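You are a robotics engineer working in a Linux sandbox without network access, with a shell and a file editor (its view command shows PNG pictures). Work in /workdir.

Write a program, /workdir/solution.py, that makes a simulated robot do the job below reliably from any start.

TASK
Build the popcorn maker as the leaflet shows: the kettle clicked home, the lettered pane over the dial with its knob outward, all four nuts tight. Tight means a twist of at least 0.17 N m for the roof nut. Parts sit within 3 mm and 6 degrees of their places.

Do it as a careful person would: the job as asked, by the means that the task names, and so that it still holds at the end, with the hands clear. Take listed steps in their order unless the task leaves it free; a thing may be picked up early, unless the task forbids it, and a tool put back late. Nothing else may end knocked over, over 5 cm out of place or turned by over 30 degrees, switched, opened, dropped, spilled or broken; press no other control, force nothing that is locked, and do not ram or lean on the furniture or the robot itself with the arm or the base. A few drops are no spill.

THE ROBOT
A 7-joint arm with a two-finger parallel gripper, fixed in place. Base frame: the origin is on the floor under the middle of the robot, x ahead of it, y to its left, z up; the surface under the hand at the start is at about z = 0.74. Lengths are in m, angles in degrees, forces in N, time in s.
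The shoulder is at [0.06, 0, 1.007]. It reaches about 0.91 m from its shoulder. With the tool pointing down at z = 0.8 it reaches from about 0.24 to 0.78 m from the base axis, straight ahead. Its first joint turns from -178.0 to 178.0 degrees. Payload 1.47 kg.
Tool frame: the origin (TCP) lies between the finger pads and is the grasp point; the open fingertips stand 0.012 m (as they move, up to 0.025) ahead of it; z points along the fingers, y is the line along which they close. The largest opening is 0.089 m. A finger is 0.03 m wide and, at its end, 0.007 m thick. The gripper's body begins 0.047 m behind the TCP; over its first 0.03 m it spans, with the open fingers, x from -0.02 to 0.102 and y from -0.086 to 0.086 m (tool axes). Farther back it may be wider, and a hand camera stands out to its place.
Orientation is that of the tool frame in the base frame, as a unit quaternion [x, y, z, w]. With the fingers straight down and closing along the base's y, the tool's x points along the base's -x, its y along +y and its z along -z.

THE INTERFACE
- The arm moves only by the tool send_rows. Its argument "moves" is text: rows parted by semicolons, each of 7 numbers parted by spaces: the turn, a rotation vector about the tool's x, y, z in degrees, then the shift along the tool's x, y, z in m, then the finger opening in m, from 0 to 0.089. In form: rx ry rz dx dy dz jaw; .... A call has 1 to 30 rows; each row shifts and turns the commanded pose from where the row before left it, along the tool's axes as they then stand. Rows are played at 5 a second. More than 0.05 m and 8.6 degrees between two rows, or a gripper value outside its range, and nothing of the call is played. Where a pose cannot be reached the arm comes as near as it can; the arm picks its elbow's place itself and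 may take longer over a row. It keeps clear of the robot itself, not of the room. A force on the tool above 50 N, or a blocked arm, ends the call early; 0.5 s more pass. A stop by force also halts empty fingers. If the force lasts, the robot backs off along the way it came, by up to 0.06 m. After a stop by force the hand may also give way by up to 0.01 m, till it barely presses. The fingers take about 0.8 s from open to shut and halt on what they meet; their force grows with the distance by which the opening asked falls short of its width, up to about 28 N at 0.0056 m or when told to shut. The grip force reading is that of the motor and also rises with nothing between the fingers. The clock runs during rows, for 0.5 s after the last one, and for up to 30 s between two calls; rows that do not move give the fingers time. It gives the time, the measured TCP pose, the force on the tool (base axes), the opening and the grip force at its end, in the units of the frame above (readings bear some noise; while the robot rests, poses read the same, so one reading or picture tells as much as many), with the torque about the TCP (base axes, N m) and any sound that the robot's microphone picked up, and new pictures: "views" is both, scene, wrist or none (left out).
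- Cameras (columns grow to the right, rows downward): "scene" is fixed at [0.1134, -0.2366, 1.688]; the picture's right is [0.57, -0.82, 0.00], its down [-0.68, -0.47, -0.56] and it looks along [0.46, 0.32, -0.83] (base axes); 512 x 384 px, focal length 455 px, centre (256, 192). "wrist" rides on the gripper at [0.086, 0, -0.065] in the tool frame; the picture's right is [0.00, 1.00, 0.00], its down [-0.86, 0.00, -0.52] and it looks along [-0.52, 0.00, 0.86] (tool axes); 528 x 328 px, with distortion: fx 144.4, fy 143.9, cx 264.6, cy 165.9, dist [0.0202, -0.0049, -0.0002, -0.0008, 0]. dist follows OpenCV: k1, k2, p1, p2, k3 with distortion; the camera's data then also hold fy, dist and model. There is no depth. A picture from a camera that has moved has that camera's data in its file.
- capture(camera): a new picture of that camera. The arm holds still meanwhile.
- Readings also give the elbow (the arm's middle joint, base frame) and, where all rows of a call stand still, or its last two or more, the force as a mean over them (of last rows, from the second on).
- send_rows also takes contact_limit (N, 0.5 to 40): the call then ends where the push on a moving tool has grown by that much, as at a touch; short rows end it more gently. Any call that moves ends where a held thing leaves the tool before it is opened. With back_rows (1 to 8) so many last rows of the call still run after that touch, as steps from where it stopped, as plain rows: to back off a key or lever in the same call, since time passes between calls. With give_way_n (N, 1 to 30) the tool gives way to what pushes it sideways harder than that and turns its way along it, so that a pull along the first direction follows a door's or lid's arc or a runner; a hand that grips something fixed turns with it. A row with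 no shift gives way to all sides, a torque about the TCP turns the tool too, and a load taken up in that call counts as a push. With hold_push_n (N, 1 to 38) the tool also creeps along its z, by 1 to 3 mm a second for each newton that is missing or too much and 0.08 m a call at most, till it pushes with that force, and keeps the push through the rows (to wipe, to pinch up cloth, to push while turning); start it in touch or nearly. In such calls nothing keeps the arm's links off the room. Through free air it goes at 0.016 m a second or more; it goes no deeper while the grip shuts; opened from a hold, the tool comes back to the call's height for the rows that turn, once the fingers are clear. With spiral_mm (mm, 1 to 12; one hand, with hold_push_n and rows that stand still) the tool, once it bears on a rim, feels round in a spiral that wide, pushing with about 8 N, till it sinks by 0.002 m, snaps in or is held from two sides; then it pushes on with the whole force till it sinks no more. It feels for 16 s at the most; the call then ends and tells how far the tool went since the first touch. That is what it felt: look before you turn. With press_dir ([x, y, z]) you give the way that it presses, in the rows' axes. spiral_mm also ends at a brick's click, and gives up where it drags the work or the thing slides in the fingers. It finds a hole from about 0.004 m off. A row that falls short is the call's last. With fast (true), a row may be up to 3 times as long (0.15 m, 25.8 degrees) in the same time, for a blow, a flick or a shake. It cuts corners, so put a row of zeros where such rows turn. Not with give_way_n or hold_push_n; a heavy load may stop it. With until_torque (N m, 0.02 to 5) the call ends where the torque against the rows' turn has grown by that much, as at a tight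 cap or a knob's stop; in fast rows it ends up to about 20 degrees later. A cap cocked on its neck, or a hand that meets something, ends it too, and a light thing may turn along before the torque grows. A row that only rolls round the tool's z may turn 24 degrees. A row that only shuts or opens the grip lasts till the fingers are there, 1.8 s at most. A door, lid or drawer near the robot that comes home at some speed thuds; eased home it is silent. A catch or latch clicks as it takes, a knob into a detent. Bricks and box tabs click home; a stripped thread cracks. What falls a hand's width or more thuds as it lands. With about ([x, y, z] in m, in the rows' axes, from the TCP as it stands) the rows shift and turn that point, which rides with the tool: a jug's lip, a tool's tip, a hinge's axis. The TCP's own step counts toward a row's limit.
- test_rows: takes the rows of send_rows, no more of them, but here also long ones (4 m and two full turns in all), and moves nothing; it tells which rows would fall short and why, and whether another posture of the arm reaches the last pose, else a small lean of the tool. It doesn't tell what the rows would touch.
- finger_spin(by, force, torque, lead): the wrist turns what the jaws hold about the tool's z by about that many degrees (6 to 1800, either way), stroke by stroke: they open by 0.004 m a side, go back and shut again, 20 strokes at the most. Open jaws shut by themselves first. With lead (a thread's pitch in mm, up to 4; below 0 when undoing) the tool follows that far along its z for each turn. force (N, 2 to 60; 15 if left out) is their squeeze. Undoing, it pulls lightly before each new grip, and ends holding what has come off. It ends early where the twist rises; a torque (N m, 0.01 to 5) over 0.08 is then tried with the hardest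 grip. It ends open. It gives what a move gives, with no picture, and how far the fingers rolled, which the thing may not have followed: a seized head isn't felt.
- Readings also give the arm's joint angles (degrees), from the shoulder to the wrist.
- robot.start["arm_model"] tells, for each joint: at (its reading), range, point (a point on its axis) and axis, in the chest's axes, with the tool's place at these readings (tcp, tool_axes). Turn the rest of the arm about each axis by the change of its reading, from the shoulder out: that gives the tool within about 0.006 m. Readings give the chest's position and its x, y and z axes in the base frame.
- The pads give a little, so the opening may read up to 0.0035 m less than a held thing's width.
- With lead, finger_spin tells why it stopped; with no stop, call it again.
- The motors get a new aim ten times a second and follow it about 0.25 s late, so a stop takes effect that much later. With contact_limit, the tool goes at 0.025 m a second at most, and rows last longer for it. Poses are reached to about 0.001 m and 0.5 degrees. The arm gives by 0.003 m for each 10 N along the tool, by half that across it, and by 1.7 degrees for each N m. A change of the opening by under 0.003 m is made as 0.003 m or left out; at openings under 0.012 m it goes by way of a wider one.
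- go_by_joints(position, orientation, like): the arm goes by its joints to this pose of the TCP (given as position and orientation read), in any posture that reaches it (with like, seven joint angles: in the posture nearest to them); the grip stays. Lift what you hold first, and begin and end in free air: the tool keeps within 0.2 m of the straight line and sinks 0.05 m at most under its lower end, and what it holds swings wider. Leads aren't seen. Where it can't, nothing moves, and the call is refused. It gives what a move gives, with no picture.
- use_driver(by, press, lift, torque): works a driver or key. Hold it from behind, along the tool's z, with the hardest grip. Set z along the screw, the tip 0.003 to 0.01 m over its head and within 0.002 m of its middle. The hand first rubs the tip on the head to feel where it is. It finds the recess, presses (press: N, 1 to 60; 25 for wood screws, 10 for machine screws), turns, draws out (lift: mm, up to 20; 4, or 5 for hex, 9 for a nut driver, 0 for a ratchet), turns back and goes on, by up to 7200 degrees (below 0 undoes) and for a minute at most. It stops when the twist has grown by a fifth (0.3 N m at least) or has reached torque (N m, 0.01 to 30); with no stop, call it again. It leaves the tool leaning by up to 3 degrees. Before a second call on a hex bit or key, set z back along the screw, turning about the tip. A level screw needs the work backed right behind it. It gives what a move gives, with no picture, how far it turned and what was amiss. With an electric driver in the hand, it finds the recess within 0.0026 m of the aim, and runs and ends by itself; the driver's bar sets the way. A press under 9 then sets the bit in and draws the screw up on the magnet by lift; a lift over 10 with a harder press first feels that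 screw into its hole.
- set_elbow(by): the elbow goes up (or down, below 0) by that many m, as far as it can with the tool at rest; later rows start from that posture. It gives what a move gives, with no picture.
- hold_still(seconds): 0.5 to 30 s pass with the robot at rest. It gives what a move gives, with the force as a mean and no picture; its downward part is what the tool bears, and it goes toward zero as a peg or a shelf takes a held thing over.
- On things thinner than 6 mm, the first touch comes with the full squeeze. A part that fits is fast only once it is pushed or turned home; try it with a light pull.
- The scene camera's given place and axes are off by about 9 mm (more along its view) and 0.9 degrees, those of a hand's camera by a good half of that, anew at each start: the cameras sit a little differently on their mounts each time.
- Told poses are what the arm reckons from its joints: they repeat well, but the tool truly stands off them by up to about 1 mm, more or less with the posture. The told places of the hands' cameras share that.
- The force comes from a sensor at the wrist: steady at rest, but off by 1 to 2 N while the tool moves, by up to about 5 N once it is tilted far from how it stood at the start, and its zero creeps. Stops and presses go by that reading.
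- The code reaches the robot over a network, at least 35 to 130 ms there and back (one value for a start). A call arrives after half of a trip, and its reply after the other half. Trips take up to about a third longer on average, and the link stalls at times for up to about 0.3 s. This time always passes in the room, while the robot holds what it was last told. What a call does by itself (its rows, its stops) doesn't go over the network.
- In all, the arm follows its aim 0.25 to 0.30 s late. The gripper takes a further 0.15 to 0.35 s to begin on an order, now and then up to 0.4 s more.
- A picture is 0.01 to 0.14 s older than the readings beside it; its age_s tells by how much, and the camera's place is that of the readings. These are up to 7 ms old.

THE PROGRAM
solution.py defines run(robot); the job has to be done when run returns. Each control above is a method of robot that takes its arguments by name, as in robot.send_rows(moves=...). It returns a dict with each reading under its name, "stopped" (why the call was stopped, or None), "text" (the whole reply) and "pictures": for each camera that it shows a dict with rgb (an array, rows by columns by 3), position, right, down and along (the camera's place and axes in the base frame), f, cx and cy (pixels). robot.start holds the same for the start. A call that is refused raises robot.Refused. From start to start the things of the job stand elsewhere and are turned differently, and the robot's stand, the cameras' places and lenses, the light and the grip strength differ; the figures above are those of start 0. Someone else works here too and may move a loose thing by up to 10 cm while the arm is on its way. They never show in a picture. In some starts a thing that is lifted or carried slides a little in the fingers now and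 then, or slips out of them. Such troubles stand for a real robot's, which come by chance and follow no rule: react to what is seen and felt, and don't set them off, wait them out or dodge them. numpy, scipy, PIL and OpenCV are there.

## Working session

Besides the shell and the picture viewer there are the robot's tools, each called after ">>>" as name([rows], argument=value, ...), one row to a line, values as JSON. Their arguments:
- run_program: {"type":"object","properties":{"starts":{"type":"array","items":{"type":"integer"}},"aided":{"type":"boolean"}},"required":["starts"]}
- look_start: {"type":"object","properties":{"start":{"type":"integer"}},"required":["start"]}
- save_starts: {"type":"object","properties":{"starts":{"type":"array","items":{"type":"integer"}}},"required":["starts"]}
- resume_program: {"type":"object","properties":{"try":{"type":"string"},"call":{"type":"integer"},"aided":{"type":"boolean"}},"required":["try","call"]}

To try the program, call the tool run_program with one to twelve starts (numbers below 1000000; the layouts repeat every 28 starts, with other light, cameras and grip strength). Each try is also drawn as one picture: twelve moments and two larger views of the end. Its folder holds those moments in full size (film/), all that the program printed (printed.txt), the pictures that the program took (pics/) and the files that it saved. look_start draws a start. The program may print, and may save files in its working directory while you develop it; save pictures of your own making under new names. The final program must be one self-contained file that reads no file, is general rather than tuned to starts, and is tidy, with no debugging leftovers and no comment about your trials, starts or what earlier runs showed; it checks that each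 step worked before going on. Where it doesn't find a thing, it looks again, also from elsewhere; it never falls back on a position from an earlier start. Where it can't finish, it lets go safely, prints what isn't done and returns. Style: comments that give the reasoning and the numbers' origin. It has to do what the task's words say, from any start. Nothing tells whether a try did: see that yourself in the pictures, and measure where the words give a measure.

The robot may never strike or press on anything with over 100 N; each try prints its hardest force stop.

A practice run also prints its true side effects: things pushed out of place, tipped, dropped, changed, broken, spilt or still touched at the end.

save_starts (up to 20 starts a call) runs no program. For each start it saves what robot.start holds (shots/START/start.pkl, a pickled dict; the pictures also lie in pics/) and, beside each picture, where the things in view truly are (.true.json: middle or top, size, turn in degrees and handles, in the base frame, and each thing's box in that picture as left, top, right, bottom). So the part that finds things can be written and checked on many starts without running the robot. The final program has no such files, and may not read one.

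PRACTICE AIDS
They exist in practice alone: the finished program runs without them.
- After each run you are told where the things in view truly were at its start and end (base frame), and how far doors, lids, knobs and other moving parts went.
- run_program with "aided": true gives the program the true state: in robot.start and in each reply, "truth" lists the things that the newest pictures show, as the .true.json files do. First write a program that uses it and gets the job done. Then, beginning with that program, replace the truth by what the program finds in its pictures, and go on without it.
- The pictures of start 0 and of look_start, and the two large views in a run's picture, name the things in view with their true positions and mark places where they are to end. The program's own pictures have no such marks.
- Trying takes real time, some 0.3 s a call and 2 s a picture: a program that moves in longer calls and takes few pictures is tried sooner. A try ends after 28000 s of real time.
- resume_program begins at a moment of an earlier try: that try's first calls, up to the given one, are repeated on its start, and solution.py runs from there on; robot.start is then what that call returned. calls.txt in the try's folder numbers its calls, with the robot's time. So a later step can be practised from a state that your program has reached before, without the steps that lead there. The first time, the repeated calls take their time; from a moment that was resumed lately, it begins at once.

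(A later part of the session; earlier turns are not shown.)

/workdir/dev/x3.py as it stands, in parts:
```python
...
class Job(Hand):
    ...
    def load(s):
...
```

>>> run_program(starts=[112,114,116,117,118,119,121,123,125,128,132,138], aided=true)

```text
start 112: the program crashed; ended at 22 s after 18 calls; force stops 0; side effects: none; picture: runs/017_start112/film.png
truly, at the start (base frame, m): popcorn maker base middle [0.664, 0.09, 0.839], turned -90.0 degrees; popcorn catcher middle [0.64, 0.287, 0.76], turned -75.0 degrees; kernel stirrer middle [0.466, -0.258, 0.756], turned 106.0 degrees; kettle lid middle [0.569, -0.099, 0.759], turned 148.0 degrees; corner post middle [0.523, 0.475, 0.81], turned -90.0 degrees; corner post middle [0.523, 0.405, 0.81], turned -90.0 degrees; corner post middle [0.523, 0.335, 0.81], turned -90.0 degrees; corner post middle [0.523, 0.265, 0.81], turned -90.0 degrees; side pane middle [0.726, -0.23, 0.807], turned -90.0 degrees; side pane middle [0.661, -0.23, 0.807], turned -90.0 degrees; side pane middle [0.596, -0.23, 0.807], turned -90.0 degrees; hatch pane middle [0.525, -0.23, 0.807], turned -90.0 degrees; popcorn maker roof middle [0.645, 0.481, 0.767], turned -6.0 degrees; popping kettle middle [0.719, -0.095, 0.772], turned -147.0 degrees; roof nut middle [0.414, 0.098, 0.749], turned -110.0 degrees; roof nut middle [0.464, 0.008, 0.749], turned -177.0 degrees
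truly, at the end (base frame, m): popcorn maker base middle [0.664, 0.09, 0.839], turned -90.0 degrees; popcorn catcher middle [0.64, 0.287, 0.76], turned -75.0 degrees; kettle lid middle [0.569, -0.099, 0.759], turned 148.0 degrees; corner post middle [0.523, 0.475, 0.81], turned -90.0 degrees; corner post middle [0.523, 0.405, 0.81], turned -90.0 degrees; corner post middle [0.523, 0.335, 0.81], turned -90.0 degrees; corner post middle [0.523, 0.265, 0.81], turned -90.0 degrees; side pane middle [0.726, -0.23, 0.807], turned -90.0 degrees; side pane middle [0.661, -0.23, 0.807], turned -90.0 degrees; side pane middle [0.596, -0.23, 0.807], turned -90.0 degrees; popcorn maker roof middle [0.645, 0.481, 0.767], turned -6.0 degrees; popping kettle middle [0.719, -0.095, 0.772], turned -147.0 degrees; roof nut middle [0.414, 0.098, 0.749], turned -110.0 degrees; roof nut middle [0.464, 0.008, 0.749], turned -177.0 degrees; roof nut middle [0.513, 0.152, 0.757], turned -165.0 degrees; roof nut middle [0.46, -0.156, 0.752], turned 90.0 degrees
Traceback (most recent call last):
  File "solution.py", line 842, in run
    h.look(np.array([x,y,1.09]),0,31); log(a.tool,a.reply['joint angles'])
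    ~~~~~~^^^^^^^^^^^^^^^^^^^^^^^^^^^
  File "solution.py", line 750, in look
    self.travel(within_reach(Pose(camera - axes @ CAMERA, axes)), rest=1)
    ~~~~~~~~~~~^^^^^^^^^^^^^^^^^^^^^^^^^^^^^^^^^^^^^^^^^^^^^^^^^^^^^^^^^^
  File "solution.py", line 746, in travel
    self.arm.go(*up[1:], *across[:-1], *down, rest=rest)
    ~~~~~~~~~~~^^^^^^^^^^^^^^^^^^^^^^^^^^^^^^^^^^^^^^^^^
  File "solution.py", line 273, in go
    raise Failed("the arm does not reach a pose")
<run_path>.Failed: the arm does not reach a pose

start 114: the program crashed; ended at 24 s after 18 calls; force stops 0; side effects: none; picture: runs/017_start114/film.png
truly, at the start (base frame, m): popcorn maker base middle [0.664, -0.06, 0.839], turned -90.0 degrees; popcorn catcher middle [0.635, 0.104, 0.76], turned -76.0 degrees; kernel stirrer middle [0.414, -0.145, 0.756], turned -92.0 degrees; kettle lid middle [0.56, -0.243, 0.759], turned 16.0 degrees; corner post middle [0.523, 0.325, 0.81], turned -90.0 degrees; corner post middle [0.523, 0.255, 0.81], turned -90.0 degrees; corner post middle [0.523, 0.185, 0.81], turned -90.0 degrees; corner post middle [0.523, 0.115, 0.81], turned -90.0 degrees; side pane middle [0.726, -0.38, 0.807], turned -90.0 degrees; side pane middle [0.661, -0.38, 0.807], turned -90.0 degrees; side pane middle [0.596, -0.38, 0.807], turned -90.0 degrees; hatch pane middle [0.525, -0.38, 0.807], turned -90.0 degrees; popcorn maker roof middle [0.663, 0.31, 0.767], turned -103.0 degrees; popping kettle middle [0.728, -0.213, 0.772], turned 158.0 degrees; roof nut middle [0.468, -0.16, 0.749], turned -46.0 degrees; roof nut middle [0.405, -0.07, 0.749], turned -68.0 degrees
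truly, at the end (base frame, m): popcorn maker base middle [0.664, -0.06, 0.839], turned -90.0 degrees; popcorn catcher middle [0.635, 0.104, 0.76], turned -76.0 degrees; kernel stirrer middle [0.414, -0.145, 0.756], turned -92.0 degrees; kettle lid middle [0.56, -0.243, 0.759], turned 16.0 degrees; corner post middle [0.523, 0.325, 0.81], turned -90.0 degrees; corner post middle [0.523, 0.255, 0.81], turned -90.0 degrees; corner post middle [0.523, 0.185, 0.81], turned -90.0 degrees; corner post middle [0.523, 0.115, 0.81], turned -90.0 degrees; side pane middle [0.726, -0.38, 0.807], turned -90.0 degrees; side pane middle [0.661, -0.38, 0.807], turned -90.0 degrees; side pane middle [0.596, -0.38, 0.807], turned -90.0 degrees; hatch pane middle [0.525, -0.38, 0.807], turned -90.0 degrees; popcorn maker roof middle [0.663, 0.31, 0.767], turned -103.0 degrees; popping kettle middle [0.728, -0.213, 0.772], turned 158.0 degrees; roof nut middle [0.468, -0.16, 0.749], turned -46.0 degrees; roof nut middle [0.405, -0.07, 0.749], turned -68.0 degrees
Traceback (most recent call last):
  File "solution.py", line 842, in run
    h.look(np.array([x,y,1.09]),0,31); log(a.tool,a.reply['joint angles'])
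    ~~~~~~^^^^^^^^^^^^^^^^^^^^^^^^^^^
  File "solution.py", line 750, in look
    self.travel(within_reach(Pose(camera - axes @ CAMERA, axes)), rest=1)
    ~~~~~~~~~~~^^^^^^^^^^^^^^^^^^^^^^^^^^^^^^^^^^^^^^^^^^^^^^^^^^^^^^^^^^
  File "solution.py", line 746, in travel
    self.arm.go(*up[1:], *across[:-1], *down, rest=rest)
    ~~~~~~~~~~~^^^^^^^^^^^^^^^^^^^^^^^^^^^^^^^^^^^^^^^^^
  File "solution.py", line 273, in go
    raise Failed("the arm does not reach a pose")
<run_path>.Failed: the arm does not reach a pose

start 116: the program crashed; ended at 25 s after 18 calls; force stops 0; side effects: none; picture: runs/017_start116/film.png
truly, at the start (base frame, m): popcorn maker base middle [0.664, 0.04, 0.839], turned -90.0 degrees; popcorn catcher middle [0.678, 0.21, 0.76], turned -90.0 degrees; kernel stirrer middle [0.429, 0.034, 0.756], turned 175.0 degrees; kettle lid middle [0.544, -0.129, 0.761], turned -162.0 degrees; corner post middle [0.523, 0.425, 0.81], turned -90.0 degrees; corner post middle [0.523, 0.355, 0.81], turned -90.0 degrees; corner post middle [0.523, 0.285, 0.81], turned -90.0 degrees; corner post middle [0.523, 0.215, 0.81], turned -90.0 degrees; side pane middle [0.731, -0.28, 0.807], turned -90.0 degrees; side pane middle [0.666, -0.28, 0.807], turned -90.0 degrees; side pane middle [0.601, -0.28, 0.807], turned -90.0 degrees; hatch pane middle [0.525, -0.28, 0.807], turned -90.0 degrees; popcorn maker roof middle [0.668, 0.375, 0.767], turned -90.0 degrees; popping kettle middle [0.747, -0.101, 0.772], turned -70.0 degrees; roof nut middle [0.428, -0.071, 0.749], turned 23.0 degrees; roof nut middle [0.431, 0.204, 0.749], turned 88.0 degrees
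truly, at the end (base frame, m): popcorn maker base middle [0.664, 0.04, 0.839], turned -90.0 degrees; popcorn catcher middle [0.678, 0.21, 0.76], turned -90.0 degrees; kernel stirrer middle [0.429, 0.034, 0.756], turned 175.0 degrees; kettle lid middle [0.544, -0.129, 0.761], turned -162.0 degrees; corner post middle [0.523, 0.425, 0.81], turned -90.0 degrees; corner post middle [0.523, 0.355, 0.81], turned -90.0 degrees; corner post middle [0.523, 0.285, 0.81], turned -90.0 degrees; corner post middle [0.523, 0.215, 0.81], turned -90.0 degrees; side pane middle [0.601, -0.28, 0.807], turned -90.0 degrees; popcorn maker roof middle [0.668, 0.375, 0.767], turned -90.0 degrees; popping kettle middle [0.747, -0.101, 0.772], turned -70.0 degrees; roof nut middle [0.428, -0.071, 0.749], turned 23.0 degrees; roof nut middle [0.431, 0.204, 0.749], turned 88.0 degrees; roof nut middle [0.512, 0.044, 0.757], turned 83.0 degrees; roof nut middle [0.433, -0.017, 0.749], turned 86.0 degrees; popcorn maker leaflet middle [0.877, 0.299, 0.873], turned -90.0 degrees
Traceback (most recent call last):
  File "solution.py", line 842, in run
    h.look(np.array([x,y,1.09]),0,31); log(a.tool,a.reply['joint angles'])
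    ~~~~~~^^^^^^^^^^^^^^^^^^^^^^^^^^^
  File "solution.py", line 750, in look
    self.travel(within_reach(Pose(camera - axes @ CAMERA, axes)), rest=1)
    ~~~~~~~~~~~^^^^^^^^^^^^^^^^^^^^^^^^^^^^^^^^^^^^^^^^^^^^^^^^^^^^^^^^^^
  File "solution.py", line 746, in travel
    self.arm.go(*up[1:], *across[:-1], *down, rest=rest)
    ~~~~~~~~~~~^^^^^^^^^^^^^^^^^^^^^^^^^^^^^^^^^^^^^^^^^
  File "solution.py", line 273, in go
    raise Failed("the arm does not reach a pose")
<run_path>.Failed: the arm does not reach a pose

start 117: the program crashed; ended at 21 s after 18 calls; force stops 0; side effects: none; picture: runs/017_start117/film.png
truly, at the start (base frame, m): popcorn maker base middle [0.644, 0.042, 0.839], turned -90.0 degrees; popcorn catcher middle [0.591, 0.198, 0.76], turned -99.0 degrees; kernel stirrer middle [0.408, 0.131, 0.756], turned -65.0 degrees; kettle lid middle [0.544, -0.093, 0.759], turned 76.0 degrees; corner post middle [0.501, 0.426, 0.81], turned -90.0 degrees; corner post middle [0.501, 0.356, 0.81], turned -90.0 degrees; corner post middle [0.502, 0.286, 0.81], turned -90.0 degrees; corner post middle [0.502, 0.216, 0.81], turned -90.0 degrees; side pane middle [0.707, -0.278, 0.807], turned -90.0 degrees; side pane middle [0.642, -0.278, 0.807], turned -90.0 degrees; side pane middle [0.577, -0.279, 0.807], turned -90.0 degrees; hatch pane middle [0.505, -0.279, 0.807], turned -90.0 degrees; popcorn maker roof middle [0.646, 0.377, 0.767], turned -90.0 degrees; popping kettle middle [0.757, -0.133, 0.769], turned 14.0 degrees; roof nut middle [0.504, 0.036, 0.757], turned -13.0 degrees; roof nut middle [0.468, -0.066, 0.757], turned -75.0 degrees
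truly, at the end (base frame, m): popcorn maker base middle [0.644, 0.042, 0.839], turned -90.0 degrees; popcorn catcher middle [0.591, 0.198, 0.76], turned -99.0 degrees; kernel stirrer middle [0.408, 0.131, 0.756], turned -65.0 degrees; kettle lid middle [0.544, -0.093, 0.759], turned 76.0 degrees; corner post middle [0.501, 0.426, 0.81], turned -90.0 degrees; corner post middle [0.501, 0.356, 0.81], turned -90.0 degrees; corner post middle [0.502, 0.286, 0.81], turned -90.0 degrees; corner post middle [0.502, 0.216, 0.81], turned -90.0 degrees; side pane middle [0.707, -0.278, 0.807], turned -90.0 degrees; side pane middle [0.642, -0.278, 0.807], turned -90.0 degrees; popcorn maker roof middle [0.646, 0.377, 0.767], turned -90.0 degrees; popping kettle middle [0.757, -0.133, 0.769], turned 14.0 degrees; roof nut middle [0.504, 0.036, 0.757], turned -13.0 degrees; roof nut middle [0.468, -0.066, 0.757], turned -75.0 degrees; roof nut middle [0.417, -0.164, 0.749], turned -7.0 degrees; roof nut middle [0.425, 0.219, 0.749], turned -175.0 degrees
Traceback (most recent call last):
  File "solution.py", line 842, in run
    h.look(np.array([x,y,1.09]),0,31); log(a.tool,a.reply['joint angles'])
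    ~~~~~~^^^^^^^^^^^^^^^^^^^^^^^^^^^
  File "solution.py", line 750, in look
    self.travel(within_reach(Pose(camera - axes @ CAMERA, axes)), rest=1)
    ~~~~~~~~~~~^^^^^^^^^^^^^^^^^^^^^^^^^^^^^^^^^^^^^^^^^^^^^^^^^^^^^^^^^^
  File "solution.py", line 746, in travel
    self.arm.go(*up[1:], *across[:-1], *down, rest=rest)
    ~~~~~~~~~~~^^^^^^^^^^^^^^^^^^^^^^^^^^^^^^^^^^^^^^^^^
  File "solution.py", line 273, in go
    raise Failed("the arm does not reach a pose")
<run_path>.Failed: the arm does not reach a pose

start 118: the program crashed; ended at 24 s after 18 calls; force stops 0; side effects: none; picture: runs/017_start118/film.png
truly, at the start (base frame, m): popcorn maker base middle [0.664, -0.06, 0.839], turned -90.0 degrees; popcorn catcher middle [0.71, 0.114, 0.76], turned -176.0 degrees; kernel stirrer middle [0.337, -0.147, 0.756], turned -79.0 degrees; kettle lid middle [0.567, -0.259, 0.759], turned -101.0 degrees; corner post middle [0.523, 0.325, 0.81], turned -90.0 degrees; corner post middle [0.523, 0.255, 0.81], turned -90.0 degrees; corner post middle [0.523, 0.185, 0.81], turned -90.0 degrees; corner post middle [0.523, 0.115, 0.81], turned -90.0 degrees; side pane middle [0.726, -0.38, 0.807], turned -90.0 degrees; side pane middle [0.661, -0.38, 0.807], turned -90.0 degrees; side pane middle [0.596, -0.38, 0.807], turned -90.0 degrees; hatch pane middle [0.525, -0.38, 0.807], turned -90.0 degrees; popcorn maker roof middle [0.668, 0.275, 0.767], turned -90.0 degrees; popping kettle middle [0.701, -0.186, 0.772], turned 84.0 degrees; roof nut middle [0.459, -0.026, 0.753], turned -93.0 degrees; roof nut middle [0.464, -0.169, 0.752], turned -87.0 degrees
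truly, at the end (base frame, m): popcorn maker base middle [0.664, -0.06, 0.839], turned -90.0 degrees; popcorn catcher middle [0.71, 0.114, 0.76], turned -176.0 degrees; kernel stirrer middle [0.337, -0.147, 0.756], turned -79.0 degrees; kettle lid middle [0.567, -0.259, 0.759], turned -101.0 degrees; corner post middle [0.523, 0.325, 0.81], turned -90.0 degrees; corner post middle [0.523, 0.255, 0.81], turned -90.0 degrees; corner post middle [0.523, 0.185, 0.81], turned -90.0 degrees; corner post middle [0.523, 0.115, 0.81], turned -90.0 degrees; popcorn maker roof middle [0.668, 0.275, 0.767], turned -90.0 degrees; popping kettle middle [0.701, -0.186, 0.772], turned 84.0 degrees; roof nut middle [0.459, -0.026, 0.753], turned -93.0 degrees; roof nut middle [0.464, -0.169, 0.752], turned -87.0 degrees; roof nut middle [0.485, 0.056, 0.757], turned 110.0 degrees; roof nut middle [0.442, -0.078, 0.749], turned 160.0 degrees; yellow plug middle [0.507, 0.661, 0.746], turned 9.0 degrees; copy recorder middle [0.708, 0.76, 0.792], turned -90.0 degrees
Traceback (most recent call last):
  File "solution.py", line 842, in run
    h.look(np.array([x,y,1.09]),0,31); log(a.tool,a.reply['joint angles'])
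    ~~~~~~^^^^^^^^^^^^^^^^^^^^^^^^^^^
  File "solution.py", line 750, in look
    self.travel(within_reach(Pose(camera - axes @ CAMERA, axes)), rest=1)
    ~~~~~~~~~~~^^^^^^^^^^^^^^^^^^^^^^^^^^^^^^^^^^^^^^^^^^^^^^^^^^^^^^^^^^
  File "solution.py", line 746, in travel
    self.arm.go(*up[1:], *across[:-1], *down, rest=rest)
    ~~~~~~~~~~~^^^^^^^^^^^^^^^^^^^^^^^^^^^^^^^^^^^^^^^^^
  File "solution.py", line 273, in go
    raise Failed("the arm does not reach a pose")
<run_path>.Failed: the arm does not reach a pose

start 119: the program crashed; ended at 23 s after 18 calls; force stops 0; side effects: none; picture: runs/017_start119/film.png
truly, at the start (base frame, m): popcorn maker base middle [0.593, 0.11, 0.839], turned -96.0 degrees; popcorn catcher middle [0.68, 0.348, 0.76], turned 22.0 degrees; kernel stirrer middle [0.465, -0.055, 0.76], turned -167.0 degrees; kettle lid middle [0.761, 0.078, 0.759], turned 137.0 degrees; corner post middle [0.523, 0.525, 0.81], turned -90.0 degrees; corner post middle [0.523, 0.455, 0.81], turned -90.0 degrees; corner post middle [0.523, 0.385, 0.81], turned -90.0 degrees; corner post middle [0.523, 0.315, 0.81], turned -90.0 degrees; side pane middle [0.726, -0.18, 0.807], turned -90.0 degrees; side pane middle [0.661, -0.18, 0.807], turned -90.0 degrees; side pane middle [0.596, -0.18, 0.807], turned -90.0 degrees; hatch pane middle [0.525, -0.18, 0.807], turned -90.0 degrees; popcorn maker roof middle [0.639, 0.522, 0.767], turned 173.0 degrees; popping kettle middle [0.678, -0.047, 0.772], turned -122.0 degrees; roof nut middle [0.532, 0.256, 0.757], turned -117.0 degrees; roof nut middle [0.398, 0.258, 0.749], turned -89.0 degrees
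truly, at the end (base frame, m): popcorn maker base middle [0.593, 0.11, 0.839], turned -96.0 degrees; popcorn catcher middle [0.68, 0.348, 0.76], turned 22.0 degrees; kernel stirrer middle [0.465, -0.055, 0.76], turned -167.0 degrees; kettle lid middle [0.761, 0.078, 0.759], turned 137.0 degrees; corner post middle [0.523, 0.525, 0.81], turned -90.0 degrees; corner post middle [0.523, 0.455, 0.81], turned -90.0 degrees; corner post middle [0.523, 0.385, 0.81], turned -90.0 degrees; corner post middle [0.523, 0.315, 0.81], turned -90.0 degrees; side pane middle [0.726, -0.18, 0.807], turned -90.0 degrees; side pane middle [0.661, -0.18, 0.807], turned -90.0 degrees; side pane middle [0.596, -0.18, 0.807], turned -90.0 degrees; hatch pane middle [0.525, -0.18, 0.807], turned -90.0 degrees; popcorn maker roof middle [0.639, 0.522, 0.767], turned 173.0 degrees; popping kettle middle [0.678, -0.047, 0.772], turned -122.0 degrees; roof nut middle [0.398, 0.258, 0.749], turned -89.0 degrees; roof nut middle [0.464, 0.027, 0.749], turned 81.0 degrees
Traceback (most recent call last):
  File "solution.py", line 842, in run
    h.look(np.array([x,y,1.09]),0,31); log(a.tool,a.reply['joint angles'])
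    ~~~~~~^^^^^^^^^^^^^^^^^^^^^^^^^^^
  File "solution.py", line 750, in look
    self.travel(within_reach(Pose(camera - axes @ CAMERA, axes)), rest=1)
    ~~~~~~~~~~~^^^^^^^^^^^^^^^^^^^^^^^^^^^^^^^^^^^^^^^^^^^^^^^^^^^^^^^^^^
  File "solution.py", line 746, in travel
    self.arm.go(*up[1:], *across[:-1], *down, rest=rest)
    ~~~~~~~~~~~^^^^^^^^^^^^^^^^^^^^^^^^^^^^^^^^^^^^^^^^^
  File "solution.py", line 273, in go
    raise Failed("the arm does not reach a pose")
<run_path>.Failed: the arm does not reach a pose

start 121: the program crashed; ended at 23 s after 18 calls; force stops 0; side effects: none; picture: runs/017_start121/film.png
truly, at the start (base frame, m): popcorn maker base middle [0.664, 0.09, 0.839], turned -90.0 degrees; popcorn catcher middle [0.625, 0.292, 0.76], turned -99.0 degrees; kernel stirrer middle [0.462, 0.056, 0.76], turned 180.0 degrees; kettle lid middle [0.588, -0.047, 0.759], turned -172.0 degrees; corner post middle [0.523, 0.475, 0.81], turned -90.0 degrees; corner post middle [0.523, 0.405, 0.81], turned -90.0 degrees; corner post middle [0.523, 0.335, 0.81], turned -90.0 degrees; corner post middle [0.523, 0.265, 0.81], turned -90.0 degrees; side pane middle [0.726, -0.23, 0.807], turned -90.0 degrees; side pane middle [0.661, -0.23, 0.807], turned -90.0 degrees; side pane middle [0.596, -0.23, 0.807], turned -90.0 degrees; hatch pane middle [0.525, -0.23, 0.807], turned -90.0 degrees; popcorn maker roof middle [0.659, 0.452, 0.767], turned 83.0 degrees; popping kettle middle [0.783, -0.085, 0.768], turned 106.0 degrees; roof nut middle [0.375, 0.205, 0.749], turned -76.0 degrees; roof nut middle [0.428, 0.205, 0.749], turned 58.0 degrees
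truly, at the end (base frame, m): popcorn maker base middle [0.664, 0.09, 0.839], turned -90.0 degrees; popcorn catcher middle [0.625, 0.292, 0.76], turned -99.0 degrees; kernel stirrer middle [0.462, 0.056, 0.76], turned 180.0 degrees; kettle lid middle [0.588, -0.047, 0.759], turned -172.0 degrees; corner post middle [0.523, 0.475, 0.81], turned -90.0 degrees; corner post middle [0.523, 0.405, 0.81], turned -90.0 degrees; corner post middle [0.523, 0.335, 0.81], turned -90.0 degrees; corner post middle [0.523, 0.265, 0.81], turned -90.0 degrees; side pane middle [0.726, -0.23, 0.807], turned -90.0 degrees; side pane middle [0.661, -0.23, 0.807], turned -90.0 degrees; side pane middle [0.596, -0.23, 0.807], turned -90.0 degrees; hatch pane middle [0.525, -0.23, 0.807], turned -90.0 degrees; popcorn maker roof middle [0.659, 0.452, 0.767], turned 83.0 degrees; popping kettle middle [0.783, -0.085, 0.768], turned 106.0 degrees; roof nut middle [0.375, 0.205, 0.749], turned -76.0 degrees; roof nut middle [0.428, 0.205, 0.749], turned 58.0 degrees
Traceback (most recent call last):
  File "solution.py", line 842, in run
    h.look(np.array([x,y,1.09]),0,31); log(a.tool,a.reply['joint angles'])
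    ~~~~~~^^^^^^^^^^^^^^^^^^^^^^^^^^^
  File "solution.py", line 750, in look
    self.travel(within_reach(Pose(camera - axes @ CAMERA, axes)), rest=1)
    ~~~~~~~~~~~^^^^^^^^^^^^^^^^^^^^^^^^^^^^^^^^^^^^^^^^^^^^^^^^^^^^^^^^^^
  File "solution.py", line 746, in travel
    self.arm.go(*up[1:], *across[:-1], *down, rest=rest)
    ~~~~~~~~~~~^^^^^^^^^^^^^^^^^^^^^^^^^^^^^^^^^^^^^^^^^
  File "solution.py", line 273, in go
    raise Failed("the arm does not reach a pose")
<run_path>.Failed: the arm does not reach a pose

start 123: the program crashed; ended at 23 s after 18 calls; force stops 0; side effects: none; picture: runs/017_start123/film.png
truly, at the start (base frame, m): popcorn maker base middle [0.664, -0.01, 0.839], turned -90.0 degrees; popcorn catcher middle [0.671, 0.207, 0.76], turned -60.0 degrees; kernel stirrer middle [0.357, -0.348, 0.756], turned 38.0 degrees; kettle lid middle [0.614, -0.147, 0.759], turned 25.0 degrees; corner post middle [0.523, 0.375, 0.81], turned -90.0 degrees; corner post middle [0.523, 0.305, 0.81], turned -90.0 degrees; corner post middle [0.523, 0.235, 0.81], turned -90.0 degrees; corner post middle [0.523, 0.165, 0.81], turned -90.0 degrees; side pane middle [0.726, -0.33, 0.807], turned -90.0 degrees; side pane middle [0.661, -0.33, 0.807], turned -90.0 degrees; side pane middle [0.596, -0.33, 0.807], turned -90.0 degrees; hatch pane middle [0.525, -0.33, 0.807], turned -90.0 degrees; popcorn maker roof middle [0.662, 0.396, 0.767], turned 74.0 degrees; popping kettle middle [0.775, -0.185, 0.769], turned 156.0 degrees; roof nut middle [0.515, -0.085, 0.757], turned -43.0 degrees; roof nut middle [0.472, 0.255, 0.752], turned 152.0 degrees
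truly, at the end (base frame, m): popcorn maker base middle [0.664, -0.01, 0.839], turned -90.0 degrees; popcorn catcher middle [0.671, 0.207, 0.76], turned -60.0 degrees; kernel stirrer middle [0.357, -0.348, 0.756], turned 38.0 degrees; kettle lid middle [0.614, -0.147, 0.759], turned 25.0 degrees; corner post middle [0.523, 0.375, 0.81], turned -90.0 degrees; corner post middle [0.523, 0.305, 0.81], turned -90.0 degrees; corner post middle [0.523, 0.235, 0.81], turned -90.0 degrees; corner post middle [0.523, 0.165, 0.81], turned -90.0 degrees; side pane middle [0.726, -0.33, 0.807], turned -90.0 degrees; side pane middle [0.661, -0.33, 0.807], turned -90.0 degrees; side pane middle [0.596, -0.33, 0.807], turned -90.0 degrees; hatch pane middle [0.525, -0.33, 0.807], turned -90.0 degrees; popcorn maker roof middle [0.662, 0.396, 0.767], turned 74.0 degrees; popping kettle middle [0.775, -0.185, 0.769], turned 156.0 degrees; roof nut middle [0.515, -0.085, 0.757], turned -43.0 degrees; roof nut middle [0.472, 0.255, 0.752], turned 152.0 degrees
Traceback (most recent call last):
  File "solution.py", line 842, in run
    h.look(np.array([x,y,1.09]),0,31); log(a.tool,a.reply['joint angles'])
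    ~~~~~~^^^^^^^^^^^^^^^^^^^^^^^^^^^
  File "solution.py", line 750, in look
    self.travel(within_reach(Pose(camera - axes @ CAMERA, axes)), rest=1)
    ~~~~~~~~~~~^^^^^^^^^^^^^^^^^^^^^^^^^^^^^^^^^^^^^^^^^^^^^^^^^^^^^^^^^^
  File "solution.py", line 746, in travel
    self.arm.go(*up[1:], *across[:-1], *down, rest=rest)
    ~~~~~~~~~~~^^^^^^^^^^^^^^^^^^^^^^^^^^^^^^^^^^^^^^^^^
  File "solution.py", line 273, in go
    raise Failed("the arm does not reach a pose")
<run_path>.Failed: the arm does not reach a pose

start 125: the program crashed; ended at 24 s after 18 calls; force stops 0; side effects: none; picture: runs/017_start125/film.png
truly, at the start (base frame, m): popcorn maker base middle [0.664, 0.04, 0.839], turned -90.0 degrees; popcorn catcher middle [0.653, 0.204, 0.76], turned -165.0 degrees; kernel stirrer middle [0.527, -0.096, 0.764], turned 105.0 degrees; kettle lid middle [0.618, -0.125, 0.759], turned -90.0 degrees; corner post middle [0.523, 0.425, 0.81], turned -90.0 degrees; corner post middle [0.523, 0.355, 0.81], turned -90.0 degrees; corner post middle [0.523, 0.285, 0.81], turned -90.0 degrees; corner post middle [0.523, 0.215, 0.81], turned -90.0 degrees; side pane middle [0.726, -0.28, 0.807], turned -90.0 degrees; side pane middle [0.661, -0.28, 0.807], turned -90.0 degrees; side pane middle [0.596, -0.28, 0.807], turned -90.0 degrees; hatch pane middle [0.525, -0.28, 0.807], turned -90.0 degrees; popcorn maker roof middle [0.648, 0.384, 0.767], turned 87.0 degrees; popping kettle middle [0.728, -0.113, 0.772], turned 5.0 degrees; roof nut middle [0.448, -0.102, 0.749], turned -168.0 degrees; roof nut middle [0.46, 0.221, 0.752], turned 84.0 degrees
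truly, at the end (base frame, m): popcorn maker base middle [0.664, 0.04, 0.839], turned -90.0 degrees; popcorn catcher middle [0.653, 0.204, 0.76], turned -165.0 degrees; kernel stirrer middle [0.527, -0.096, 0.764], turned 105.0 degrees; kettle lid middle [0.618, -0.125, 0.759], turned -90.0 degrees; corner post middle [0.523, 0.425, 0.81], turned -90.0 degrees; corner post middle [0.523, 0.355, 0.81], turned -90.0 degrees; corner post middle [0.523, 0.285, 0.81], turned -90.0 degrees; corner post middle [0.523, 0.215, 0.81], turned -90.0 degrees; side pane middle [0.726, -0.28, 0.807], turned -90.0 degrees; hatch pane middle [0.525, -0.28, 0.807], turned -90.0 degrees; popcorn maker roof middle [0.648, 0.384, 0.767], turned 87.0 degrees; popping kettle middle [0.728, -0.113, 0.772], turned 5.0 degrees; roof nut middle [0.448, -0.102, 0.749], turned -168.0 degrees; roof nut middle [0.46, 0.221, 0.752], turned 84.0 degrees; roof nut middle [0.441, 0.127, 0.749], turned 53.0 degrees; roof nut middle [0.401, 0.292, 0.749], turned -71.0 degrees
Traceback (most recent call last):
  File "solution.py", line 842, in run
    h.look(np.array([x,y,1.09]),0,31); log(a.tool,a.reply['joint angles'])
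    ~~~~~~^^^^^^^^^^^^^^^^^^^^^^^^^^^
  File "solution.py", line 750, in look
    self.travel(within_reach(Pose(camera - axes @ CAMERA, axes)), rest=1)
    ~~~~~~~~~~~^^^^^^^^^^^^^^^^^^^^^^^^^^^^^^^^^^^^^^^^^^^^^^^^^^^^^^^^^^
  File "solution.py", line 746, in travel
    self.arm.go(*up[1:], *across[:-1], *down, rest=rest)
    ~~~~~~~~~~~^^^^^^^^^^^^^^^^^^^^^^^^^^^^^^^^^^^^^^^^^
  File "solution.py", line 273, in go
    raise Failed("the arm does not reach a pose")
<run_path>.Failed: the arm does not reach a pose

start 128: the program crashed; ended at 23 s after 18 calls; force stops 0; side effects: none; picture: runs/017_start128/film.png
truly, at the start (base frame, m): popcorn maker base middle [0.664, 0.09, 0.839], turned -90.0 degrees; popcorn catcher middle [0.613, 0.268, 0.76], turned -14.0 degrees; kernel stirrer middle [0.453, 0.227, 0.756], turned 160.0 degrees; kettle lid middle [0.781, -0.232, 0.756], turned 8.0 degrees; corner post middle [0.523, 0.475, 0.81], turned -90.0 degrees; corner post middle [0.523, 0.405, 0.81], turned -90.0 degrees; corner post middle [0.523, 0.335, 0.81], turned -90.0 degrees; corner post middle [0.523, 0.265, 0.81], turned -90.0 degrees; side pane middle [0.726, -0.23, 0.807], turned -90.0 degrees; side pane middle [0.661, -0.23, 0.807], turned -90.0 degrees; side pane middle [0.596, -0.23, 0.807], turned -90.0 degrees; hatch pane middle [0.525, -0.23, 0.807], turned -90.0 degrees; popcorn maker roof middle [0.667, 0.452, 0.767], turned -12.0 degrees; popping kettle middle [0.714, -0.115, 0.772], turned -119.0 degrees; roof nut middle [0.418, 0.119, 0.749], turned -168.0 degrees; roof nut middle [0.463, 0.273, 0.749], turned 163.0 degrees
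truly, at the end (base frame, m): popcorn maker base middle [0.664, 0.09, 0.839], turned -90.0 degrees; popcorn catcher middle [0.613, 0.268, 0.76], turned -14.0 degrees; kernel stirrer middle [0.453, 0.227, 0.756], turned 160.0 degrees; kettle lid middle [0.781, -0.232, 0.756], turned 8.0 degrees; corner post middle [0.523, 0.475, 0.81], turned -90.0 degrees; corner post middle [0.523, 0.405, 0.81], turned -90.0 degrees; corner post middle [0.523, 0.335, 0.81], turned -90.0 degrees; corner post middle [0.523, 0.265, 0.81], turned -90.0 degrees; side pane middle [0.661, -0.23, 0.807], turned -90.0 degrees; side pane middle [0.596, -0.23, 0.807], turned -90.0 degrees; hatch pane middle [0.525, -0.23, 0.807], turned -90.0 degrees; popcorn maker roof middle [0.667, 0.452, 0.767], turned -12.0 degrees; popping kettle middle [0.714, -0.115, 0.772], turned -119.0 degrees; roof nut middle [0.418, 0.119, 0.749], turned -168.0 degrees; roof nut middle [0.463, 0.273, 0.749], turned 163.0 degrees; roof nut middle [0.34, -0.061, 0.749], turned 81.0 degrees
Traceback (most recent call last):
  File "solution.py", line 842, in run
    h.look(np.array([x,y,1.09]),0,31); log(a.tool,a.reply['joint angles'])
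    ~~~~~~^^^^^^^^^^^^^^^^^^^^^^^^^^^
  File "solution.py", line 750, in look
    self.travel(within_reach(Pose(camera - axes @ CAMERA, axes)), rest=1)
    ~~~~~~~~~~~^^^^^^^^^^^^^^^^^^^^^^^^^^^^^^^^^^^^^^^^^^^^^^^^^^^^^^^^^^
  File "solution.py", line 746, in travel
    self.arm.go(*up[1:], *across[:-1], *down, rest=rest)
    ~~~~~~~~~~~^^^^^^^^^^^^^^^^^^^^^^^^^^^^^^^^^^^^^^^^^
  File "solution.py", line 273, in go
    raise Failed("the arm does not reach a pose")
<run_path>.Failed: the arm does not reach a pose

start 132: the program crashed; ended at 23 s after 18 calls; force stops 0; side effects: none; picture: runs/017_start132/film.png
truly, at the start (base frame, m): popcorn maker base middle [0.582, 0.111, 0.839], turned -178.0 degrees; popcorn catcher middle [0.644, 0.313, 0.76], turned -122.0 degrees; kernel stirrer middle [0.426, -0.128, 0.756], turned 165.0 degrees; kettle lid middle [0.569, -0.069, 0.759], turned -2.0 degrees; corner post middle [0.523, 0.475, 0.81], turned -90.0 degrees; corner post middle [0.523, 0.405, 0.81], turned -90.0 degrees; corner post middle [0.523, 0.335, 0.81], turned -90.0 degrees; corner post middle [0.523, 0.265, 0.81], turned -90.0 degrees; side pane middle [0.726, -0.23, 0.807], turned -90.0 degrees; side pane middle [0.661, -0.23, 0.807], turned -90.0 degrees; side pane middle [0.596, -0.23, 0.807], turned -90.0 degrees; hatch pane middle [0.525, -0.23, 0.807], turned -90.0 degrees; popcorn maker roof middle [0.659, 0.505, 0.767], turned -165.0 degrees; popping kettle middle [0.78, -0.103, 0.768], turned 100.0 degrees; roof nut middle [0.4, 0.092, 0.749], turned 49.0 degrees; roof nut middle [0.498, -0.089, 0.757], turned -108.0 degrees
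truly, at the end (base frame, m): popcorn maker base middle [0.582, 0.111, 0.839], turned -178.0 degrees; popcorn catcher middle [0.644, 0.313, 0.76], turned -122.0 degrees; kernel stirrer middle [0.426, -0.128, 0.756], turned 165.0 degrees; kettle lid middle [0.569, -0.069, 0.759], turned -2.0 degrees; corner post middle [0.523, 0.475, 0.81], turned -90.0 degrees; corner post middle [0.523, 0.405, 0.81], turned -90.0 degrees; corner post middle [0.523, 0.335, 0.81], turned -90.0 degrees; corner post middle [0.523, 0.265, 0.81], turned -90.0 degrees; side pane middle [0.661, -0.23, 0.807], turned -90.0 degrees; side pane middle [0.596, -0.23, 0.807], turned -90.0 degrees; hatch pane middle [0.525, -0.23, 0.807], turned -90.0 degrees; popcorn maker roof middle [0.659, 0.505, 0.767], turned -165.0 degrees; popping kettle middle [0.78, -0.103, 0.768], turned 100.0 degrees; roof nut middle [0.4, 0.092, 0.749], turned 49.0 degrees; roof nut middle [0.498, -0.089, 0.757], turned -108.0 degrees; roof nut middle [0.394, 0.248, 0.749], turned -136.0 degrees
Traceback (most recent call last):
  File "solution.py", line 842, in run
    h.look(np.array([x,y,1.09]),0,31); log(a.tool,a.reply['joint angles'])
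    ~~~~~~^^^^^^^^^^^^^^^^^^^^^^^^^^^
  File "solution.py", line 750, in look
    self.travel(within_reach(Pose(camera - axes @ CAMERA, axes)), rest=1)
    ~~~~~~~~~~~^^^^^^^^^^^^^^^^^^^^^^^^^^^^^^^^^^^^^^^^^^^^^^^^^^^^^^^^^^
  File "solution.py", line 746, in travel
    self.arm.go(*up[1:], *across[:-1], *down, rest=rest)
    ~~~~~~~~~~~^^^^^^^^^^^^^^^^^^^^^^^^^^^^^^^^^^^^^^^^^
  File "solution.py", line 273, in go
    raise Failed("the arm does not reach a pose")
<run_path>.Failed: the arm does not reach a pose

start 138: the program crashed; ended at 23 s after 18 calls; force stops 0; side effects: none; picture: runs/017_start138/film.png
truly, at the start (base frame, m): popcorn maker base middle [0.665, 0.049, 0.839], turned -173.0 degrees; popcorn catcher middle [0.728, 0.26, 0.76], turned -90.0 degrees; kernel stirrer middle [0.481, 0.069, 0.756], turned -2.0 degrees; kettle lid middle [0.655, -0.114, 0.759], turned 152.0 degrees; corner post middle [0.573, 0.475, 0.81], turned -90.0 degrees; corner post middle [0.573, 0.405, 0.81], turned -90.0 degrees; corner post middle [0.573, 0.335, 0.81], turned -90.0 degrees; corner post middle [0.573, 0.265, 0.81], turned -90.0 degrees; side pane middle [0.776, -0.23, 0.807], turned -90.0 degrees; side pane middle [0.711, -0.23, 0.807], turned -90.0 degrees; side pane middle [0.646, -0.23, 0.807], turned -90.0 degrees; hatch pane middle [0.575, -0.23, 0.807], turned -90.0 degrees; popcorn maker roof middle [0.718, 0.425, 0.767], turned -90.0 degrees; popping kettle middle [0.76, -0.105, 0.772], turned 139.0 degrees; roof nut middle [0.466, -0.004, 0.749], turned 153.0 degrees; roof nut middle [0.567, 0.181, 0.757], turned 98.0 degrees
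truly, at the end (base frame, m): popcorn maker base middle [0.665, 0.049, 0.839], turned -173.0 degrees; popcorn catcher middle [0.728, 0.26, 0.76], turned -90.0 degrees; kernel stirrer middle [0.481, 0.069, 0.756], turned -2.0 degrees; kettle lid middle [0.655, -0.114, 0.759], turned 152.0 degrees; corner post middle [0.573, 0.475, 0.81], turned -90.0 degrees; corner post middle [0.573, 0.405, 0.81], turned -90.0 degrees; corner post middle [0.573, 0.335, 0.81], turned -90.0 degrees; corner post middle [0.573, 0.265, 0.81], turned -90.0 degrees; side pane middle [0.776, -0.23, 0.807], turned -90.0 degrees; side pane middle [0.711, -0.23, 0.807], turned -90.0 degrees; hatch pane middle [0.575, -0.23, 0.807], turned -90.0 degrees; popcorn maker roof middle [0.718, 0.425, 0.767], turned -90.0 degrees; popping kettle middle [0.76, -0.105, 0.772], turned 139.0 degrees; roof nut middle [0.466, -0.004, 0.749], turned 153.0 degrees; roof nut middle [0.567, 0.181, 0.757], turned 98.0 degrees; roof nut middle [0.514, -0.125, 0.752], turned 91.0 degrees
Traceback (most recent call last):
  File "solution.py", line 842, in run
    h.look(np.array([x,y,1.09]),0,31); log(a.tool,a.reply['joint angles'])
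    ~~~~~~^^^^^^^^^^^^^^^^^^^^^^^^^^^
  File "solution.py", line 750, in look
    self.travel(within_reach(Pose(camera - axes @ CAMERA, axes)), rest=1)
    ~~~~~~~~~~~^^^^^^^^^^^^^^^^^^^^^^^^^^^^^^^^^^^^^^^^^^^^^^^^^^^^^^^^^^
  File "solution.py", line 746, in travel
    self.arm.go(*up[1:], *across[:-1], *down, rest=rest)
    ~~~~~~~~~~~^^^^^^^^^^^^^^^^^^^^^^^^^^^^^^^^^^^^^^^^^
  File "solution.py", line 273, in go
    raise Failed("the arm does not reach a pose")
<run_path>.Failed: the arm does not reach a pose
```

```bash
cd /workdir; cut -c1-200 runs/017_start112/log.txt | tail -12
cat dev/kin.py | head -60; python3 -c "
import pickle
d=pickle.load(open('/workdir/shots/0/start.pkl','rb'))
for j in d['arm_model']['joints']: print(j)"
```

```text
[8s c5 p2] <0.3796 0.2195 0.9887 yaw 0.2 tilt 148.8> [42.1, -32.8, 0.8, 152.0, -31.5, 41.4, 63.1]
[10s c7 p3] <0.3793 -0.0403 0.9890 yaw 0.1 tilt 148.9> [25.9, -66.4, -33.8, 165.0, -43.0, 49.7, 22.6]
[12s c9 p4] <0.3786 -0.2999 0.9891 yaw 0.1 tilt 148.8> [28.1, -64.1, -67.3, 138.7, -50.3, 53.7, -12.1]
[14s c11 p5] <0.5994 -0.2997 0.9893 yaw 0.1 tilt 148.8> [77.8, -50.0, -93.1, 107.2, -51.3, 45.6, -1.2]
[16s c13 p6] <0.5994 -0.0397 0.9895 yaw -0.2 tilt 149.1> [80.2, -31.3, -79.3, 127.4, -52.0, 35.5, 31.5]
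[19s c15 p7] <0.5998 0.2194 0.9902 yaw -0.3 tilt 148.9> [134.1, -14.5, -105.2, 117.2, -46.2, 38.1, 57.3]
[21s c16 p7]   rows 7 {} off [  1.5 -35.4   0.5] <0.6013 0.4246 0.9905 yaw -0.5 tilt 148.9> gap 0.0888 F [-0.7 -0.5 -0.1] | None | ft_torque: [0.05, -0.1, 0.03] / out of reach, approached as far as th
[21s c16 p7]   missed <0.5998 0.4600 0.9900 yaw 0.0 tilt 149.0> [ 0.0015 -0.0354  0.0005] [ 0.3128 -0.1034 -0.2701] [175.2, -61.7, -91.7, 82.5, -92.2, 85.4, 78.8]
[21s c17 p7]   rows 2 {} off [  1.2 -35.3   0.6] <0.6010 0.4247 0.9906 yaw -0.3 tilt 148.8> gap 0.0888 F [-1.  -0.4 -0.1] | None | ft_torque: [0.04, -0.13, 0.02] / out of reach, approached as far as t
[21s c17 p7]   missed <0.5998 0.4600 0.9900 yaw 0.0 tilt 149.0> [ 0.0012 -0.0353  0.0006] [ 0.2821 -0.2139 -0.1596] [175.2, -61.6, -91.7, 82.6, -92.1, 85.3, 78.8]
[22s c18 p7]   rows 2 {} off [  1.2 -35.3   0.6] <0.6010 0.4247 0.9906 yaw -0.3 tilt 148.8> gap 0.0888 F [-1.  -0.4 -0.1] | None | ft_torque: [0.05, -0.14, 0.03] / out of reach, approached as far as t
[22s c18 p7]   missed <0.5998 0.4600 0.9900 yaw 0.0 tilt 149.0> [ 0.0012 -0.0353  0.0006] [ 0.2821 -0.2139 -0.1596] [175.2, -61.6, -91.7, 82.6, -92.1, 85.3, 78.8]
import numpy as np, pickle
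from scipy.spatial.transform import Rotation as Rot
def rot(axis,deg):
    a=np.asarray(axis,float); a=a/np.linalg.norm(a); t=np.radians(deg)
    K=np.array([[0,-a[2],a[1]],[a[2],0,-a[0]],[-a[1],a[0],0]])
    return np.eye(3)+np.sin(t)*K+(1-np.cos(t))*K@K
class Kin:
    def __init__(s,start):
        m=start['arm_model']; s.at=np.array(m['at']); s.lim=np.array(m['range'])
        C=np.array(start['chest axes']).T; c=np.array(start['chest position'])
        s.pt=np.array(m['point'])@C.T+c; s.ax=np.array(m['axis'])@C.T
        s.tcp=C@m['tcp']+c; s.R=C@np.array(m['tool_axes']).T
    def fk(s,q):
        R=np.eye(3); t=np.zeros(3); P=[];A=[]
        for p,a,d in zip(s.pt,s.ax,np.asarray(q)-s.at):
            P.append(R@p+t); A.append(R@a)
            Q=rot(a,d); t=t+R@(p-Q@p); R=R@Q
        return R@s.tcp+t,R@s.R,np.array(P),np.array(A)
    def ik(s,p,R,q,it=60):
        q=np.array(q,float)
        for _ in range(it):
            x,Q,P,A=s.fk(q)
            e=np.r_[p-x,0.3*Rot.from_matrix(R@Q.T).as_rotvec()]
            if np.linalg.norm(e)<1e-4: break
            J=np.vstack([np.cross(A,x-P).T,0.3*A.T])
            dq=J.T@np.linalg.solve(J@J.T+1e-4*np.eye(6),e)
            q=np.clip(q+np.degrees(dq)*min(1,0.3/np.abs(dq).max()),s.lim[:,0],s.lim[:,1])
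        return q,np.linalg.norm(e)Traceback (most recent call last):
  File "<string>", line 4, in <module>
    for j in d['arm_model']['joints']: print(j)
             ~~~~~~~~~~~~~~^^^^^^^^^^
KeyError: 'joints'
```

```bash
cd /workdir && python3 -c "
import cv2,glob,numpy as np
fs=sorted(glob.glob('runs/017_start118/pics/*wrist.png'))[1:]
print(len(fs))
ims=[cv2.imread(f) for f in fs[:7]]
fs=sorted(glob.glob('runs/017_start128/pics/*wrist.png'))[1:]
ims+=[cv2.imread(f) for f in fs[4:6]]
cv2.imwrite('tmp/a.png',np.vstack([np.hstack(ims[i:i+3]) for i in (0,3,6)]))"
```

```text
7
```

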